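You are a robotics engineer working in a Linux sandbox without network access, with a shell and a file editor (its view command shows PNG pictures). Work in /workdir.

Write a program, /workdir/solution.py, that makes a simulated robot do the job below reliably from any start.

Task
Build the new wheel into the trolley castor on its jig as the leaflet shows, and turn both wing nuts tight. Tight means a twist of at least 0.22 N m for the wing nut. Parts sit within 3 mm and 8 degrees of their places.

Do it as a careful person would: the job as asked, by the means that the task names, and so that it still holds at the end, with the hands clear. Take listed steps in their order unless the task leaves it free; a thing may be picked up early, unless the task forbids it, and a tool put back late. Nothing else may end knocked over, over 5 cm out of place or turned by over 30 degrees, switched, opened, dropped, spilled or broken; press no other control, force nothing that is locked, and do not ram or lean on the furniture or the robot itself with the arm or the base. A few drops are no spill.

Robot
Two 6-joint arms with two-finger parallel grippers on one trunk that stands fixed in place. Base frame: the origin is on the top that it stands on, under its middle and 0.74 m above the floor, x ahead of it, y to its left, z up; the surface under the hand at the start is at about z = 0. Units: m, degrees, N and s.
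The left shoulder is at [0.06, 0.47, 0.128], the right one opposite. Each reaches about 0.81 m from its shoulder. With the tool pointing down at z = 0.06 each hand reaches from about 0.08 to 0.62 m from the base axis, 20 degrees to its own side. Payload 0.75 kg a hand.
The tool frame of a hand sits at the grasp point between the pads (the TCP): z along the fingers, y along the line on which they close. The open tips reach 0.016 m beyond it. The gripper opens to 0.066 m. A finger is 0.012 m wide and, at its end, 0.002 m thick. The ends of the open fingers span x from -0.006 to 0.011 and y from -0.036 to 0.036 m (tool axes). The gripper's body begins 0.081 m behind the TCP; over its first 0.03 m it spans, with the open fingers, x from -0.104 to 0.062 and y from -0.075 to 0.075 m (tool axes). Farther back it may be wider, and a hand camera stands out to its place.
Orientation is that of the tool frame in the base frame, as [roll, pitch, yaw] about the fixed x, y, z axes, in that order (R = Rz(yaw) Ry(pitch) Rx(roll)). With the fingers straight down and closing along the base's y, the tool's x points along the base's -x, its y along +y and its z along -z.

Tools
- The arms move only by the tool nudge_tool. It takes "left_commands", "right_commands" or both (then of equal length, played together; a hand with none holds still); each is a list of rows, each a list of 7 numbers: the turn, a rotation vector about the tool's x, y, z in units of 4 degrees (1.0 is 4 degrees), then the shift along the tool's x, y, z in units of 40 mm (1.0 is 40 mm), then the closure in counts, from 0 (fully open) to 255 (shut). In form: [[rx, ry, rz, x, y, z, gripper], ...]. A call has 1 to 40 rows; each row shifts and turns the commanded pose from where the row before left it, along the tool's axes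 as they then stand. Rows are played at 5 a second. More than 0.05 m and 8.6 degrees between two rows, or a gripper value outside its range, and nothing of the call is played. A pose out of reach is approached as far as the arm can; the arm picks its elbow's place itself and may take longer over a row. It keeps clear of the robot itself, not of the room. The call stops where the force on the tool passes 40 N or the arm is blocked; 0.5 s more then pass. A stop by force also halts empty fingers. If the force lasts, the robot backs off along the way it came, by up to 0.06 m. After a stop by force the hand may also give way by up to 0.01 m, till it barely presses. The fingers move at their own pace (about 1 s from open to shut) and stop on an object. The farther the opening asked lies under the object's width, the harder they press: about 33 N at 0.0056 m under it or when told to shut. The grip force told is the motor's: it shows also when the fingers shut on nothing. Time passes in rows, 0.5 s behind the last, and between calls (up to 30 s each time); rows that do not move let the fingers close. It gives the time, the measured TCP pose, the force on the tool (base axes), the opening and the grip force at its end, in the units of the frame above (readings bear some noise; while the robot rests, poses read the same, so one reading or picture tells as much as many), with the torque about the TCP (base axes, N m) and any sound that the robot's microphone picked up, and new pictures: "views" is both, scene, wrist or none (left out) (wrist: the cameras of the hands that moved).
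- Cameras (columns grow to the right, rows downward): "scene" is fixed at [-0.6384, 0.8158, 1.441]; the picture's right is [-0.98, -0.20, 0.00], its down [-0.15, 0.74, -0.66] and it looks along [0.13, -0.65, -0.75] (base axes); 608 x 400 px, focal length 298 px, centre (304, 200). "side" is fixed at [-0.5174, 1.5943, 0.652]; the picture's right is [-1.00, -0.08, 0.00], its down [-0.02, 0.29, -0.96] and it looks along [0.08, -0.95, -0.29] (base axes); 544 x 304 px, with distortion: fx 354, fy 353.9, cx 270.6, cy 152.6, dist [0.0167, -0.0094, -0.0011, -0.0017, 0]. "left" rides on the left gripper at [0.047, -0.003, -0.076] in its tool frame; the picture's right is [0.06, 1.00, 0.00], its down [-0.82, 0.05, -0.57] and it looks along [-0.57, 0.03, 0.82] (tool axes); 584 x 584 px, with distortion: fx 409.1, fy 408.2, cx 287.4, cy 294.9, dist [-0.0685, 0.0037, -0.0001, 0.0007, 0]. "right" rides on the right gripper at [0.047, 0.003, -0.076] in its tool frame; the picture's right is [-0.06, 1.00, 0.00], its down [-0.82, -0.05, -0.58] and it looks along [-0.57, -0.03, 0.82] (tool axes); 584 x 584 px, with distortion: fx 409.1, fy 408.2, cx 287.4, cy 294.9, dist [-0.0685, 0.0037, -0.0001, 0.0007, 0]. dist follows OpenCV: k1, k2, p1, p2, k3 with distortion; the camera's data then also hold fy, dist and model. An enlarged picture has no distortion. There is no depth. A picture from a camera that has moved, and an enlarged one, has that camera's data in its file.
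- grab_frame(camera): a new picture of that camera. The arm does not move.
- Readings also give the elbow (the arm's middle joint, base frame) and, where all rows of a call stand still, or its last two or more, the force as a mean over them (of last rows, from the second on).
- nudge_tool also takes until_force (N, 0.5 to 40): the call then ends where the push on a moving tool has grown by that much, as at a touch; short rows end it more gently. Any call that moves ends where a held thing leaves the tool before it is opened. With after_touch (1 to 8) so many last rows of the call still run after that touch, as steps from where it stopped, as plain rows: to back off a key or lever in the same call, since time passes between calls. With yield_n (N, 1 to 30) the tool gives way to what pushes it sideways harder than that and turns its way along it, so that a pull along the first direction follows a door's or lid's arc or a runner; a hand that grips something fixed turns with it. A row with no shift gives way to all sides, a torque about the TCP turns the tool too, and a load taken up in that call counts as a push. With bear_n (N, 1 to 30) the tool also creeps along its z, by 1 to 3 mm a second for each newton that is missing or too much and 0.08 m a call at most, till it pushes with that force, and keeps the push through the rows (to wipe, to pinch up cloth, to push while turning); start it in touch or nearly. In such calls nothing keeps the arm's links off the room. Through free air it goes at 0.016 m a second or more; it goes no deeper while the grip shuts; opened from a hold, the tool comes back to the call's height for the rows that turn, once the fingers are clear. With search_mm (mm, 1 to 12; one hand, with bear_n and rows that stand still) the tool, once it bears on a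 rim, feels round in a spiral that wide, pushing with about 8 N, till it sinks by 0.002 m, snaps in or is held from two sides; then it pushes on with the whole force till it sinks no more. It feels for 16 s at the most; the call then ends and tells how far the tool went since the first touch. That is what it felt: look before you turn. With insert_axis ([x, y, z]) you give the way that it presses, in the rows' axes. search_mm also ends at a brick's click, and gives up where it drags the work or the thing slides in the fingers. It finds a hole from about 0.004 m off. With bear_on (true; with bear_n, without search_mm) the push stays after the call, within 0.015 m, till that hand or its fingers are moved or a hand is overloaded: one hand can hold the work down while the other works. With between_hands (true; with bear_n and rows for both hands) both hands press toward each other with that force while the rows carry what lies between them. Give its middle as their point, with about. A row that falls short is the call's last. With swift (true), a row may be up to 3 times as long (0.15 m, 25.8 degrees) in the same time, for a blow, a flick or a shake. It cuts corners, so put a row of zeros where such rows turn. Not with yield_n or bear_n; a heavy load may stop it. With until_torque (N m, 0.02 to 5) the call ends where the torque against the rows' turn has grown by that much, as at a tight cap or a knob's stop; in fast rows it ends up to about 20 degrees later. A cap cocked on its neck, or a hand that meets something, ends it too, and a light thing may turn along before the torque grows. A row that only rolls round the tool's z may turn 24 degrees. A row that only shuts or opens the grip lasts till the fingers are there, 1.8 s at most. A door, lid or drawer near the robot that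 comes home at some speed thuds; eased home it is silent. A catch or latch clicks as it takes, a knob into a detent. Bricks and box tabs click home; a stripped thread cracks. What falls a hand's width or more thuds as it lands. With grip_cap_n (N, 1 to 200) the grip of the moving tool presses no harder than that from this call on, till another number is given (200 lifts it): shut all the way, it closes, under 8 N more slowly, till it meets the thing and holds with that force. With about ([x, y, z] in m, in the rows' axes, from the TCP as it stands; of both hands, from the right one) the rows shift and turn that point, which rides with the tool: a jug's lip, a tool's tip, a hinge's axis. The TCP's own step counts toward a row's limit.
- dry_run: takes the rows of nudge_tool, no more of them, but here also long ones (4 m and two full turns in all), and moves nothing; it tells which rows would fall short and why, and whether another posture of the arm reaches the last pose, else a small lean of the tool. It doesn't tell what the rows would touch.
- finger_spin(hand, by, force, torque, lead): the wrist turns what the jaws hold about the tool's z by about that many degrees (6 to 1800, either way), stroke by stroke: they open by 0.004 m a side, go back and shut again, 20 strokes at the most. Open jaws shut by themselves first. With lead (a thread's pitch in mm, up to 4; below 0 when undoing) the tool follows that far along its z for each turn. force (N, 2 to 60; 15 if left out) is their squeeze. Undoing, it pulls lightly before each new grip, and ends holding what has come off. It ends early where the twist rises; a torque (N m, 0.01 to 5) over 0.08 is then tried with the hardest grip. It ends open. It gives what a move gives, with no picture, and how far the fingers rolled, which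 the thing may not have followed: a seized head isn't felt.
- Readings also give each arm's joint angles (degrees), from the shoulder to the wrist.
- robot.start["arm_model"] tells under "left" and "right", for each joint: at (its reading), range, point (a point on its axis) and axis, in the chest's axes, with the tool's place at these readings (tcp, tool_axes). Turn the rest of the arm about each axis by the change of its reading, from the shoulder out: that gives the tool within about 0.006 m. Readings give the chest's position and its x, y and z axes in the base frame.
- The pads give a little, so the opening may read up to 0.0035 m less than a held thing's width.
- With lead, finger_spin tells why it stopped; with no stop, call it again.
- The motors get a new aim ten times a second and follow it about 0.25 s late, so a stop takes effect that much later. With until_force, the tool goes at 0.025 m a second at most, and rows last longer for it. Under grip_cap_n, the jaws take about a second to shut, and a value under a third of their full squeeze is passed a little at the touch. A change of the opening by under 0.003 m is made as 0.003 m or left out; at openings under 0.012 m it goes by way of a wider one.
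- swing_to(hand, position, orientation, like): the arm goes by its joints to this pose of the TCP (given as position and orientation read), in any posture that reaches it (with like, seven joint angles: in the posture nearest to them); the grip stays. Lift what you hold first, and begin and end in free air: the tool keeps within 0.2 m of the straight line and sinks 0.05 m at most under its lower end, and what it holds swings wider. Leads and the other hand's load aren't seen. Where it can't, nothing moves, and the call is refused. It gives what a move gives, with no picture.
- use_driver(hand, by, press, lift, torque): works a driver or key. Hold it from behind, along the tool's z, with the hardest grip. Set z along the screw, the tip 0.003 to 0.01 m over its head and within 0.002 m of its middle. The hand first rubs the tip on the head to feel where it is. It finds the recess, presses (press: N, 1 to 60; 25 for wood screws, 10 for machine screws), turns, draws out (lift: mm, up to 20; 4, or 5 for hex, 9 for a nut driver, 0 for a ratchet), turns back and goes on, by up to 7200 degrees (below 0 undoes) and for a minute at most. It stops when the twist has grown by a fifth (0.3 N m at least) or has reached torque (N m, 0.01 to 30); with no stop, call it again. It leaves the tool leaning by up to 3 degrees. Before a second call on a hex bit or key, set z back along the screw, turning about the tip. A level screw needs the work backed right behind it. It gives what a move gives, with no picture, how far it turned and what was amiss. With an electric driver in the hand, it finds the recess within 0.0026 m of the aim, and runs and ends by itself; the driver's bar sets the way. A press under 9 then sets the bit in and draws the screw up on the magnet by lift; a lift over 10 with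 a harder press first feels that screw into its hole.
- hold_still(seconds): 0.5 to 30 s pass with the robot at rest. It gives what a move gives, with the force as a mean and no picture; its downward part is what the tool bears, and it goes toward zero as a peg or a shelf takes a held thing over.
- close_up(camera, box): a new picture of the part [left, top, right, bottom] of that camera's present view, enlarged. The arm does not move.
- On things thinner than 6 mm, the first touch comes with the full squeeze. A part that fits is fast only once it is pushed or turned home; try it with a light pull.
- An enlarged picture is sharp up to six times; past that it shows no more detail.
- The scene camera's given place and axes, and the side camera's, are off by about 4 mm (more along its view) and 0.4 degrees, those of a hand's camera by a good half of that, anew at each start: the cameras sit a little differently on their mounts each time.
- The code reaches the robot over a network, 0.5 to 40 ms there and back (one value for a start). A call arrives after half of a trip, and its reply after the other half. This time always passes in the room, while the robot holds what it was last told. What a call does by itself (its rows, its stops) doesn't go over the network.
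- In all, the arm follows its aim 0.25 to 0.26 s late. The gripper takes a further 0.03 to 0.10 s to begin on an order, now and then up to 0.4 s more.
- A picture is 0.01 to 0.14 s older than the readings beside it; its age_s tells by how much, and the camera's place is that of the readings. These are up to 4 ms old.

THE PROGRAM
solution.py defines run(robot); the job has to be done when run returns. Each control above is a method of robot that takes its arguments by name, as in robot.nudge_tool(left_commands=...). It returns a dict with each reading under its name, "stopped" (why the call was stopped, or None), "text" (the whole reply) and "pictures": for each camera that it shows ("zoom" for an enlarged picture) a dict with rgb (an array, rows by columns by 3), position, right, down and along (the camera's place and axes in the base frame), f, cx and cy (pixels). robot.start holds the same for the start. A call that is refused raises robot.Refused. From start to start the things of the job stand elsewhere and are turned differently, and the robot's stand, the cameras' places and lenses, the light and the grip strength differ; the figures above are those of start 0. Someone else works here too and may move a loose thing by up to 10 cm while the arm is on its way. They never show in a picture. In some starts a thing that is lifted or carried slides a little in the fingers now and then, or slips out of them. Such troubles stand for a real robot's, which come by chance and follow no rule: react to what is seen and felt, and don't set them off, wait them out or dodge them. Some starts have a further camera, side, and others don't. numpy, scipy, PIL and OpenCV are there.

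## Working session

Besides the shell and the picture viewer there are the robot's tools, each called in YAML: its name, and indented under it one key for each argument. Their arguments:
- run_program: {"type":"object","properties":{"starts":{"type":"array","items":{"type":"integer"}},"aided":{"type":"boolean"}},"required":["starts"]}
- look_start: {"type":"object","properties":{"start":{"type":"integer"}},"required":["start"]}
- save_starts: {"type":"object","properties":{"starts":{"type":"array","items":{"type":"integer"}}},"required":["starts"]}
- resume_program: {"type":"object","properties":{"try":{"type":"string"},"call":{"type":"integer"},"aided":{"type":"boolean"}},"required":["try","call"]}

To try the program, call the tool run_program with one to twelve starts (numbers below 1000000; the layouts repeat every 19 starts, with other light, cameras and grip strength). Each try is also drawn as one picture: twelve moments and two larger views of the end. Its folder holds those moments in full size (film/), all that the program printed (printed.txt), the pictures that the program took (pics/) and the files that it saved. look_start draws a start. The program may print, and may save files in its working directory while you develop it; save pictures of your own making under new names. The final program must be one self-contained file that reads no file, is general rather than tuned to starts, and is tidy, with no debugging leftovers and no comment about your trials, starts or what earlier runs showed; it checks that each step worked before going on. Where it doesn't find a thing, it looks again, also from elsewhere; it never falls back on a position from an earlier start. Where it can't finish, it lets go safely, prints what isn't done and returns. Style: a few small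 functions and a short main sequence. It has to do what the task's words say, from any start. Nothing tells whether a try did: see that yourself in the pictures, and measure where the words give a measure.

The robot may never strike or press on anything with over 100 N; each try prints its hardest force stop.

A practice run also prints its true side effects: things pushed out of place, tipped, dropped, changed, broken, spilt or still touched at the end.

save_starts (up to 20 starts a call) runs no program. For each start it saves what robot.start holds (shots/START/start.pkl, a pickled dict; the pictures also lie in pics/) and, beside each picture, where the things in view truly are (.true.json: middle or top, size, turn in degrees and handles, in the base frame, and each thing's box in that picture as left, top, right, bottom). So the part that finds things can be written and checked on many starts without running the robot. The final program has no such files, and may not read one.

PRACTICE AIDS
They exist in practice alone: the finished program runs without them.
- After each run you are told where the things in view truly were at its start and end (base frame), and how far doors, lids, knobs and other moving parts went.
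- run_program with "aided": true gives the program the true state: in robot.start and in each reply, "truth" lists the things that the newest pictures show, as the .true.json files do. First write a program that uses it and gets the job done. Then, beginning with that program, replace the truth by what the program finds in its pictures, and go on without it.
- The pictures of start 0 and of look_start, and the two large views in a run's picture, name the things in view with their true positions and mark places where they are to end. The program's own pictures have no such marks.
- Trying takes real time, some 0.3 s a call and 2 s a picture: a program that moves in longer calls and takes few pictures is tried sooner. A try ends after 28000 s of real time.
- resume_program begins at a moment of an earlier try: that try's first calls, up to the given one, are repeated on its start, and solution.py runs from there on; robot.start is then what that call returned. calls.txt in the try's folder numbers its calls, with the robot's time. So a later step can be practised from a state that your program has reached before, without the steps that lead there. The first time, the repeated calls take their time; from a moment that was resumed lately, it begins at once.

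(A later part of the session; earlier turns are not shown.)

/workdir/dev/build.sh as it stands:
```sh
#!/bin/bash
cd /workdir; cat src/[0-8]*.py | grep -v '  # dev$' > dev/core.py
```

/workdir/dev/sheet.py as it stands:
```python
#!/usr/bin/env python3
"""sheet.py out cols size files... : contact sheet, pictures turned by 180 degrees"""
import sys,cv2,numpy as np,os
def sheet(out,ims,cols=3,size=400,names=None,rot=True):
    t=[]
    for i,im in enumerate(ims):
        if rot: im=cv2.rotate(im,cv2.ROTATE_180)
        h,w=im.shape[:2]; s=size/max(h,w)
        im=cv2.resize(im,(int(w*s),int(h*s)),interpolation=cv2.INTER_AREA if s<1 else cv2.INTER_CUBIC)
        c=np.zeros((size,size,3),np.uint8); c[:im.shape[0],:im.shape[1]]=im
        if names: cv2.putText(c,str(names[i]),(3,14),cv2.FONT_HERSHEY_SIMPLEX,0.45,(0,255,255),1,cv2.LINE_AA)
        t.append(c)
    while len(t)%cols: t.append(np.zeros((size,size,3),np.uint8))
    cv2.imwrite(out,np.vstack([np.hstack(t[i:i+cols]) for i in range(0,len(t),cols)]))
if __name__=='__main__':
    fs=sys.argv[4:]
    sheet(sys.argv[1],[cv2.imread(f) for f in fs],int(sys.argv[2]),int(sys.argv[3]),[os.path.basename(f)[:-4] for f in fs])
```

```bash
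cd /workdir && ls runs/041_start957/pics/*.png | xargs -n1 basename | sort -n | tail -14 | tr '\n' ' '; echo; tail -5 runs/041_start957/calls.txt; F=$(ls runs/041_start957/pics/*.png | xargs -n1 basename | sort -n | tail -6 | sed 's#^#runs/041_start957/pics/#'); python3 dev/sheet.py pics/end957.png 3 420 $F
L=""; for s in 950 953 956 957 958 959 960 961 962 963 966 967; do f=$(ls runs/041_start$s/pics/*.png | xargs -n1 basename | sort -n | tail -1); echo $s $f $(tail -1 runs/041_start$s/calls.txt); L="$L runs/041_start$s/pics/$f"; done; python3 dev/sheet.py pics/end041.png 4 380 $L
```

```text
572_zoom.png 595_zoom.png 637_zoom.png 640_right.png 642_right.png 646_zoom.png 653_zoom.png 679_zoom.png 683_zoom.png 696_zoom.png 713_zoom.png 754_zoom.png 777_zoom.png 845_zoom.png 
787 1043.2 s nudge_tool
788 1044.5 s nudge_tool
789 1044.5 s close_up
790 1046.2 s nudge_tool
791 1050.3 s nudge_tool
950 1411_zoom.png 1346 1850.7 s nudge_tool
953 882_zoom.png 827 1116.2 s nudge_tool
956 1035_zoom.png 977 1306.3 s nudge_tool
957 845_zoom.png 791 1050.3 s nudge_tool
958 946_zoom.png 892 1094.1 s nudge_tool
959 1041_zoom.png 984 1216.1 s nudge_tool
960 1233_zoom.png 1171 1570.6 s nudge_tool
961 843_zoom.png 790 998.1 s nudge_tool
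962 983_zoom.png 927 1263.7 s nudge_tool
963 993_zoom.png 938 1158.1 s nudge_tool
966 940_zoom.png 884 1125.0 s nudge_tool
967 1064_zoom.png 1007 1296.5 s nudge_tool
```

View /workdir/pics/end957.png

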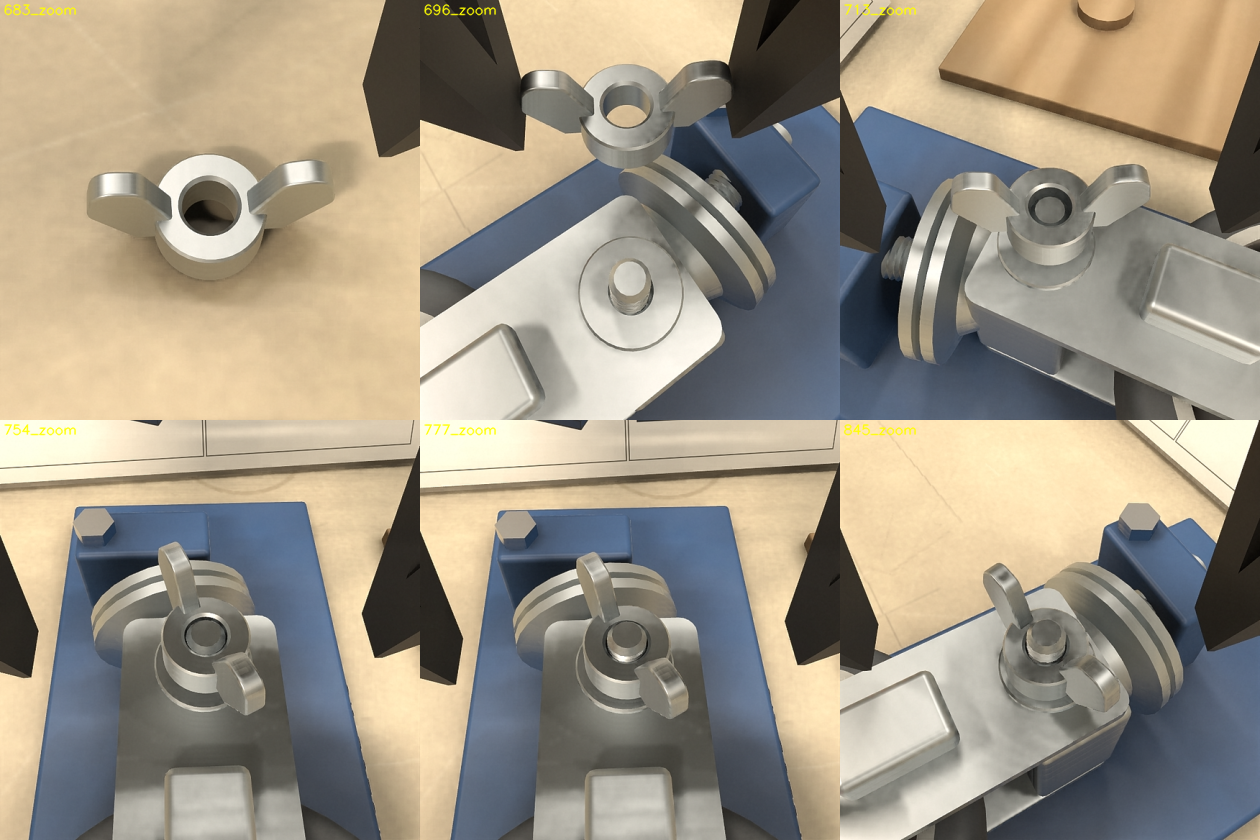

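View /workdir/pics/end041.png

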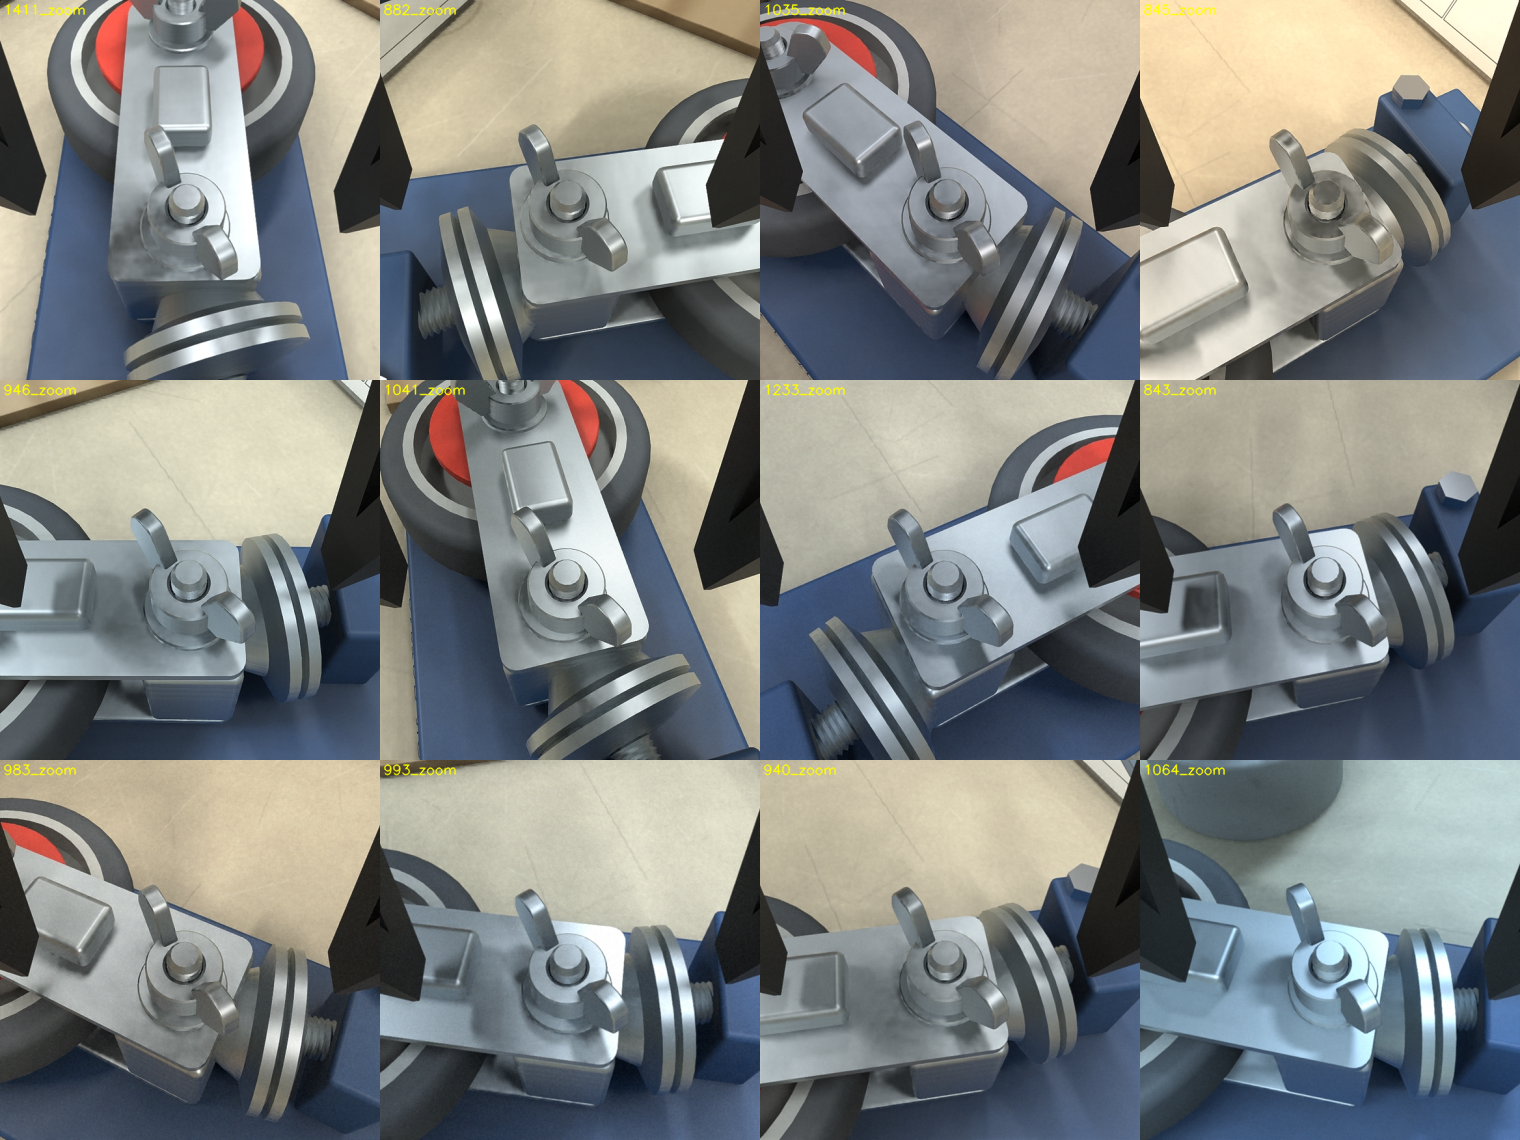

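```bash
cd /workdir && ls runs/041_start957/pics/*.png | xargs -n1 basename | sort -n | tail -22 | head -12 | tr '\n' ' '; F=$(ls runs/041_start957/pics/*.png | xargs -n1 basename | sort -n | tail -17 | head -8 | sed 's#^#runs/041_start957/pics/#'); python3 dev/sheet.py pics/axle957.png 4 380 $F
F=$(ls runs/041_start950/pics/*.png | xargs -n1 basename | sort -n | awk -F_ '$1>=787 && $1<=917' | sed 's#^#runs/041_start950/pics/#'); python3 dev/sheet.py pics/stop950.png 6 270 $F
F=$(ls runs/041_start950/pics/*.png | xargs -n1 basename | sort -n | awk -F_ '$1>=1055 && $1<=1257' | sed 's#^#runs/041_start950/pics/#'); python3 dev/sheet.py pics/stop950b.png 6 270 $F
```

```text
453_zoom.png 464_zoom.png 483_zoom.png 501_right.png 504_zoom.png 510_zoom.png 524_zoom.png 537_zoom.png 572_zoom.png 595_zoom.png 637_zoom.png 640_right.png 
```

View /workdir/pics/axle957.png

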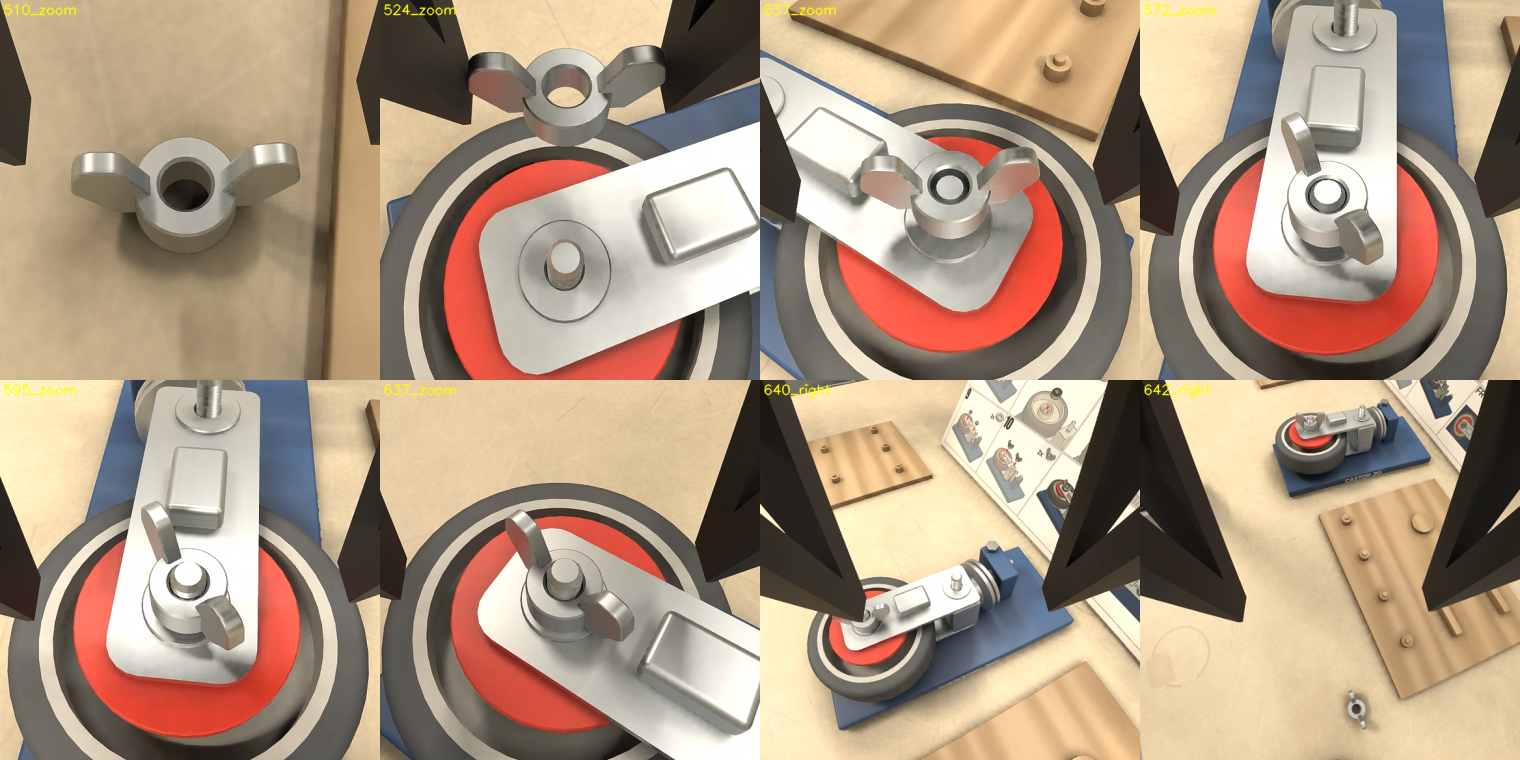

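View /workdir/pics/stop950.png

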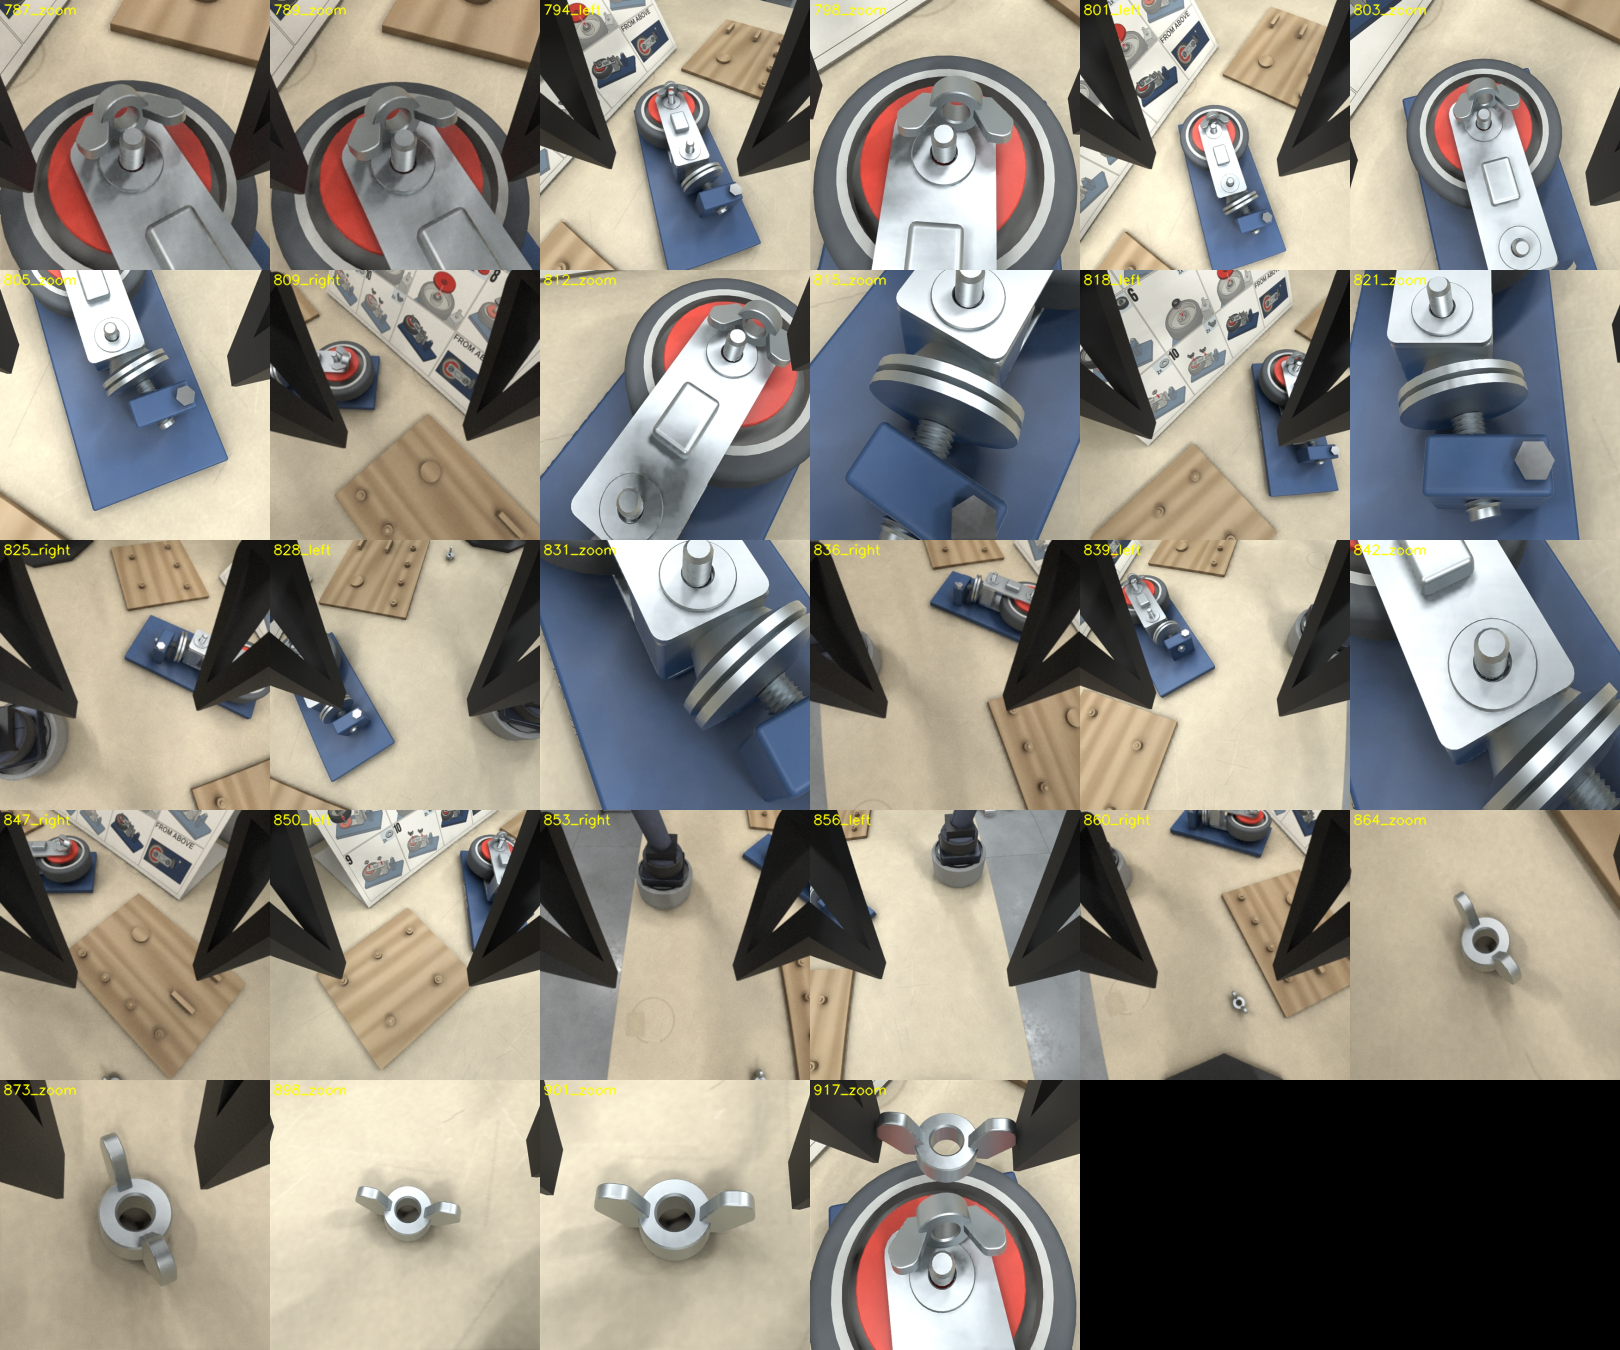

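View /workdir/pics/stop950b.png

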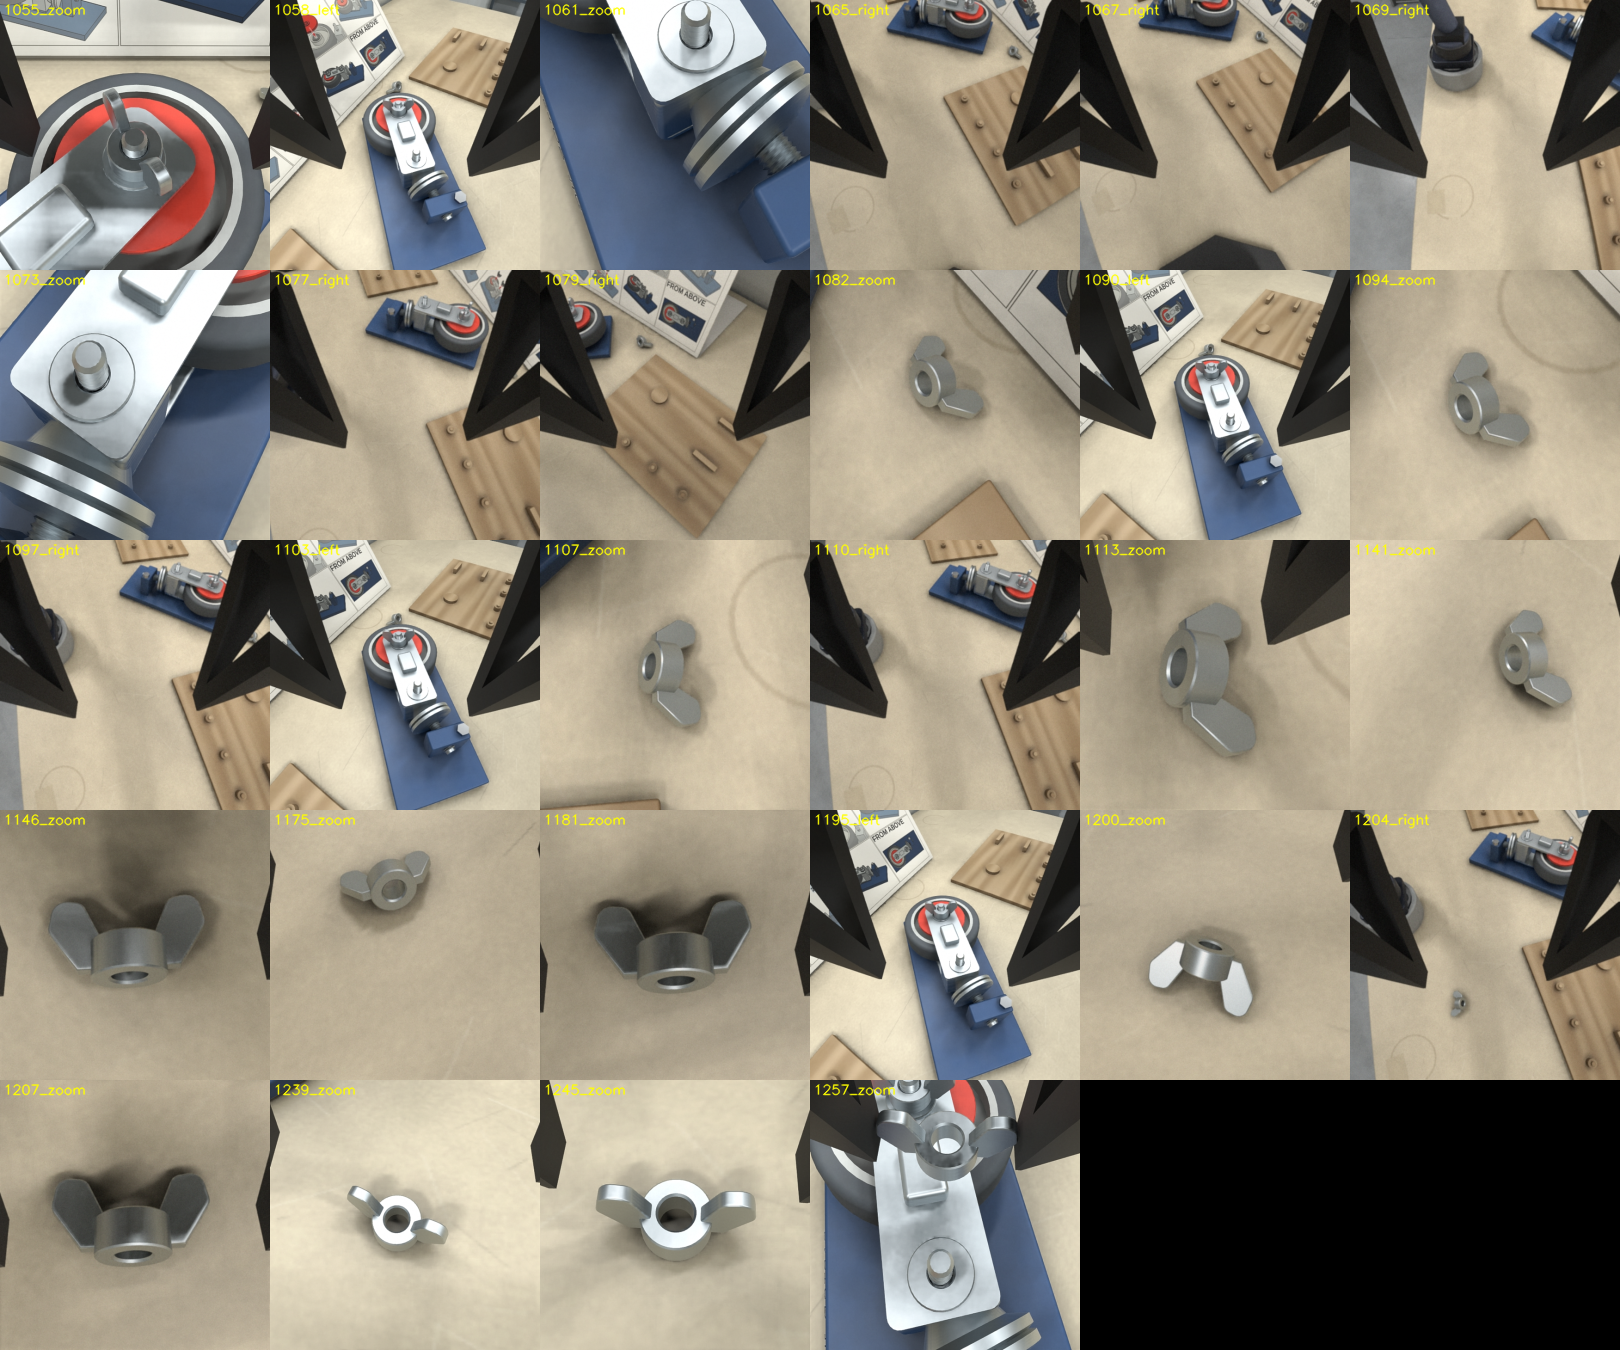

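```bash
cd /workdir && for s in 950 953 956 957 958 959 960 961 962 963 966 967; do echo $s $(ls runs/041_start$s/pics/*.png | wc -l) $(tail -1 runs/041_start$s/calls.txt); sed 's/^/     /' runs/041_start$s/printed.txt | cut -c1-130; done; sed -n 1010,1060p runs/041_start950/calls.txt | tr '\n' ';'; cat dev/resume.sh; wc -l src/*.py
```

```text
950 143 1346 1850.7 s nudge_tool
     Trying again: the right arm was stopped in row 6 (right hand): the force on the tool passed its limit at 40 N (the readings a
     Trying again: the right arm was stopped in row 6 (right hand): the force on the tool passed its limit at 40 N (the readings a
     Trying again: the wing nut did not come up in the fingers
     The castor is built and both wing nuts are tight.
953 83 827 1116.2 s nudge_tool
     The castor is built and both wing nuts are tight.
956 97 977 1306.3 s nudge_tool
     Trying again: the wing nut is no longer where it was
     The castor is built and both wing nuts are tight.
957 84 791 1050.3 s nudge_tool
     The castor is built and both wing nuts are tight.
958 81 892 1094.1 s nudge_tool
     The castor is built and both wing nuts are tight.
959 88 984 1216.1 s nudge_tool
     The castor is built and both wing nuts are tight.
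960 112 1171 1570.6 s nudge_tool
     Trying again: the left arm was stopped in row 5 (left hand): the held thing left the tool; the commanded pose is now the meas
     Trying again: the right arm was stopped in row 3 (right hand): the held thing left the tool; the commanded pose is now the me
     Trying again: the wing nut could not be got into the right grip
     The castor is built and both wing nuts are tight.
961 81 790 998.1 s nudge_tool
     The castor is built and both wing nuts are tight.
962 94 927 1263.7 s nudge_tool
     The castor is built and both wing nuts are tight.
963 85 938 1158.1 s nudge_tool
     The castor is built and both wing nuts are tight.
966 87 884 1125.0 s nudge_tool
     The castor is built and both wing nuts are tight.
967 98 1007 1296.5 s nudge_tool
     Trying again: the right arm was stopped in row 3 (right hand): the held thing left the tool; the commanded pose is now the me
     The castor is built and both wing nuts are tight.
1010 1357.1 s nudge_tool;1011 1357.8 s nudge_tool;1012 1357.8 s close_up;1013 1361.0 s nudge_tool;1014 1364.9 s nudge_tool;1015 1368.9 s nudge_tool;1016 1368.9 s grab_frame;1017 1371.1 s nudge_tool;1018 1371.1 s grab_frame;1019 1374.5 s nudge_tool;1020 1375.4 s nudge_tool;1021 1375.4 s close_up;1022 1379.0 s nudge_tool;1023 1382.8 s nudge_tool;1024 1384.4 s nudge_tool;1025 1385.4 s nudge_tool;1026 1390.7 s nudge_tool;1027 1394.3 s nudge_tool;1028 1394.3 s grab_frame;1029 1398.0 s nudge_tool;1030 1402.1 s nudge_tool;1031 1403.1 s nudge_tool;1032 1403.1 s close_up;1033 1406.7 s nudge_tool;1034 1410.2 s nudge_tool;1035 1410.2 s grab_frame;1036 1414.8 s nudge_tool;1037 1416.5 s nudge_tool;1038 1417.4 s nudge_tool;1039 1422.8 s nudge_tool;1040 1426.3 s nudge_tool;1041 1426.3 s grab_frame;1042 1430.0 s nudge_tool;1043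 1434.8 s nudge_tool;1044 1435.7 s nudge_tool;1045 1435.8 s close_up;1046 1439.3 s nudge_tool;1047 1443.1 s nudge_tool;1048 1443.1 s grab_frame;1049 1446.9 s nudge_tool;1050 1448.0 s nudge_tool;1051 1448.0 s close_up;1052 1448.8 s nudge_tool;1053 1449.5 s nudge_tool;1054 1450.3 s nudge_tool;1055 1451.0 s nudge_tool;1056 1451.7 s nudge_tool;1057 1452.4 s nudge_tool;1058 1457.9 s nudge_tool;1059 1460.1 s nudge_tool;1060 1460.3 s dry_run;#!/bin/bash
# resume.sh RUNDIR CALL [last step] : solution.py goes on from that checkpoint
cd /workdir; dev/build.sh; cat src/[0-8]*.py dev/hook.py > solution.py
cat >> solution.py <<EOF


def run(robot):
    robot = Logged(robot)
    bench, extra = restore(robot, '/workdir/runs/$1/state_$2.pkl')
    try:
        for step in LEAFLET[len(bench.built):${3:-11}]:
            note("=====", kind=step[0]); checkpoint(bench, step=len(bench.built))
            build_in(bench, *step); bench.built.append((step[0], on_jig(*step[1:])))
        checkpoint(bench, step=len(bench.built))
    except Exception:
        _tb.print_exc(file=__import__('sys').stdout)
    withdraw(bench, step[0])
EOF
python3 -m py_compile solution.py
   96 src/10_base.py
  200 src/20_view.py
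   56 src/30_jig.py
  241 src/35_parts.py
  281 src/40_arm.py
  164 src/50_calib.py
  248 src/60_find.py
  237 src/70_handle.py
  131 src/72_fit.py
   85 src/75_nut.py
   93 src/80_steps.py
   14 src/90_main.py
 1846 total
```

```bash
cd /workdir && grep -n -E "^(def|class) |^    def " solution.py | cut -c1-150
```

```text
15:def turn(vector):
20:def turn_of(matrix):
25:def about(axis, degrees):
29:def unit(v):
33:def norm(v):
37:def heading(v):
41:def wrap(degrees, period=360.0):
45:def align(a, b):
51:class Pose:
54:    def __init__(self, R=np.eye(3), t=(0, 0, 0)):
57:    def __call__(self, points):
60:    def __matmul__(self, other):
63:    def inverse(self):
66:    def moved(self, shift):
69:    def nudged(self, step):
72:    def step_to(self, other):
76:    def axis(self):
80:    def yaw(self):
84:    def tilt(self):
88:def flat_pose(position, yaw=0.0):
92:def squared_up(matrix):
105:class View:
111:    def __init__(self, picture, camera, neutral=(0.0, 0.0)):
126:    def pixels(self, points):
130:    def rays(self, pixels):
134:    def on_plane(self, pixels, z):
138:    def scale(self, point):
142:    def hide(self, points, margin=1.0 * MM):
148:    def hide_fingers(self, tool, opening):
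153:    def sample(self, image, pixels):
157:    def shows(self, points):
161:def plan_grid(centre, half, step):
171:def line(a, b, count=None):
178:def circle(radius, z, x=0.0, count=None, facing=None, span=360.0):
186:def flanks(radius, low, high, eye, x=0.0, count=6):
194:def slab(corners, low, high, eye):
204:def rectangle(x0, x1, half_width):
208:def edge_offsets(view, pixels, normals, reach, image=None):
229:def match_edges(view, outline, pose, reach, image=None):
241:def fit(view, outline, pose, reaches, doubt, image=None):
270:def match(view, outline, poses, half, step):
307:def on_jig(x, z, yaw=0.0):
312:def jig_base(eye):
316:def jig_outline(eye):
325:def blueness(view):
329:def jig_guess(view):
348:def fit_jig(view, pose):
361:def tube(eye, radius, height, rings):
380:def guard_outline(eye):
384:def bearing_outline(eye):
388:def spacer_outline(eye):
392:def washer_outline(eye):
396:def wheel_outline(eye):
400:def plate_outline(eye):
411:def inside_nut(points):
419:def nut_outline(eye):
432:def is_steel(view):
436:def is_red(view):
440:def is_brass(view):
444:class Kind:
447:    def __init__(self, name, outline, colour, size, grip, face, level, turns=((0, 0),), yaws=range(0, 360, 15)):
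459:    def hull(self, pose):
466:def all_round(tilt, period, step):
486:def refine(view, kind, pose, start=1.0, doubt=(10, 10, 10, 6, 6, 10)):
493:def has_colour(view, kind, pose):
502:def home_in(view, kind, pose, half):
511:def merit(pose):
515:def likelihood(pose):
519:def promise(kind, pose):
524:def recognise(view, kind, point, half, closely=False):
540:def polish(view, kind, part):
549:def identify(view, kind, point):
563:def is_ring(view, ring, point):
570:def disc(radius):
574:def blobs(view, kind, jig):
600:class Trouble(Exception):
604:class InTheWay(Trouble):
608:class Stuck(Exception):
612:def finger_outline(opening):
624:def picture_camera(picture):
629:class Arm:
635:    def __init__(self, robot, name):
656:    def chain(self, angles):
667:    def solve(self, pose, angles):
678:    def posture(self, pose, care=1.0):
692:    def read(self, reply):
702:    def tool(self):
706:    def wrist(self):
711:    def holding(self):
714:    def distance(self, point):
719:    def play(self, angles):
723:    def rows(self, path):
729:    def follow(self, path):
744:    def send(self, rows, **options):
748:    def glide(self, pose, pace=30 * MM):
776:    def raised(self, pose, point, rise):
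782:    def settle(self, pose, point=PAD, across=0.5 * MM, guided=-np.inf, stride=2.5 * MM, patience=3):
813:    def bear(self, pose, force):
820:    def ease(self):
826:    def spread(self, opening):
830:    def grip(self, opening, **options):
836:    def view_of(self, picture):
841:    def look(self):
844:    def look_closely(self, point, width):
855:    def find_mount(self):
876:def hand_axes(yaw, pitch=0.0, roll=0.0):
881:def viewpoint(arm, point, distance, axes, slant=23.0):
886:def outward(arm, point):
890:def lifted(arm, pose, height):
900:def go(arm, pose, pace=30 * MM):
905:def rise(arm, height, pace=30 * MM):
913:def stand_off(arm):
919:def travel(arm, pose):
934:def park(arm):
939:def hide_built(view, jig, built):
944:def sight_jig(arm, guess=None, built=()):
946:    def fitted(pose):
961:def adjust(arms, sightings, jig):
965:    def unpack(values):
971:    def misses(values):
986:def glimpse_jig(arm, y):
993:def gauging_poses(arm, jig):
1003:def get_bearings(arms):
1008:    def add_sighting(arm, standpoint):
1042:class Bench:
1045:    def __init__(self, robot):
1057:    def forget(self):
1061:    def remember(self, view):
1067:    def room_at(self, point):
1071:    def relief(self, points):
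1080:    def may_lie_loose(self, kind, point):
1086:    def use(self, arm):
1091:    def pin(self, x, z=TIP):
1094:    def arm_for(self, point, goal=None):
1102:def elbow_room(arm, pose):
1107:def clears_robot(arm, pose, spare):
1120:def awkwardness(bench, arm, pose):
1132:def easiest(bench, arm, poses, cost=lambda pose: 0):
1139:def survey(bench, near):
1159:def leaflet_share(view, point, radius):
1168:def candidates(bench, view, kind):
1181:def hide_twin(bench, view, kind):
1186:def strays(bench, kind, x):
1208:def inspect(bench, arm, kind, point, aside):
1229:def leads(bench, kind, near):
1240:def find(bench, kind, near, goal):
1260:def free_spot(bench, arms, room):
1282:def is_toppled(kind, part):
1287:def by_hub(kind, axes):
1292:def span(kind, held):
1297:def in_hand(kind, axes):
1305:def righting_grips(kind, part, share):
1318:def hub_grips(nut, yaws, lean):
1324:def makeshift_grips(kind, part):
1334:def beside(width, points):
1340:def hindrance(bench, kind, part, pose):
1352:def clutter(view, kind, part):
1354:    def cost(pose):
1365:def sighting_pose(kind, pose):
1371:def placing(bench, arm, kind, held, x, spare=0.0):
1373:    def in_reach(pose):
1384:def proper_grips(bench, arm, kind, x):
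1393:def choose_grip(bench, arm, view, kind, part, x):
1407:def follow_up(view, kind, pose, slack):
1418:def let_go(arm, kind, height):
1425:def take(bench, arm, kind, part, held):
1456:def lowering(kind, held, spot, yaw):
1468:def set_down(bench, arm, kind, held, spot):
1470:    def cost(pose):
1485:def fetch(bench, kind, x, near):
1510:def tip_outline(eye):
1514:def sight_tip(bench, view, x):
1516:    def worth(pose):
1529:def aim(bench, arm, kind, held, x):
1542:def thread(bench, arm, kind, held, x, end):
1544:    def at(z):
1574:def press(bench, arm, kind, x, seat, high, push):
1579:    def at(z):
1602:def on_pin(bench, arm, kind, x, seat):
1617:def push_home(bench, arm, kind, x, seat):
1639:def roll(arm, angle, pace, **options):
1650:def centre(arm, hub, tolerance):
1664:def wind_back(arm, hub, angle):
1675:def tighten(arm):
1687:def screw_down(bench, arm, x, seat):
1720:def finish(bench, arm, kind, x, seat):
1725:def put_on(bench, arm, kind, held, x, seat):
1734:def empty_hands(bench, kind):
1744:def check_jig(bench):
1760:def is_on(bench, kind, x, seat):
1769:def build_in(bench, kind, x, seat):
1793:def withdraw(bench, kind):
1803:def run(robot):
```

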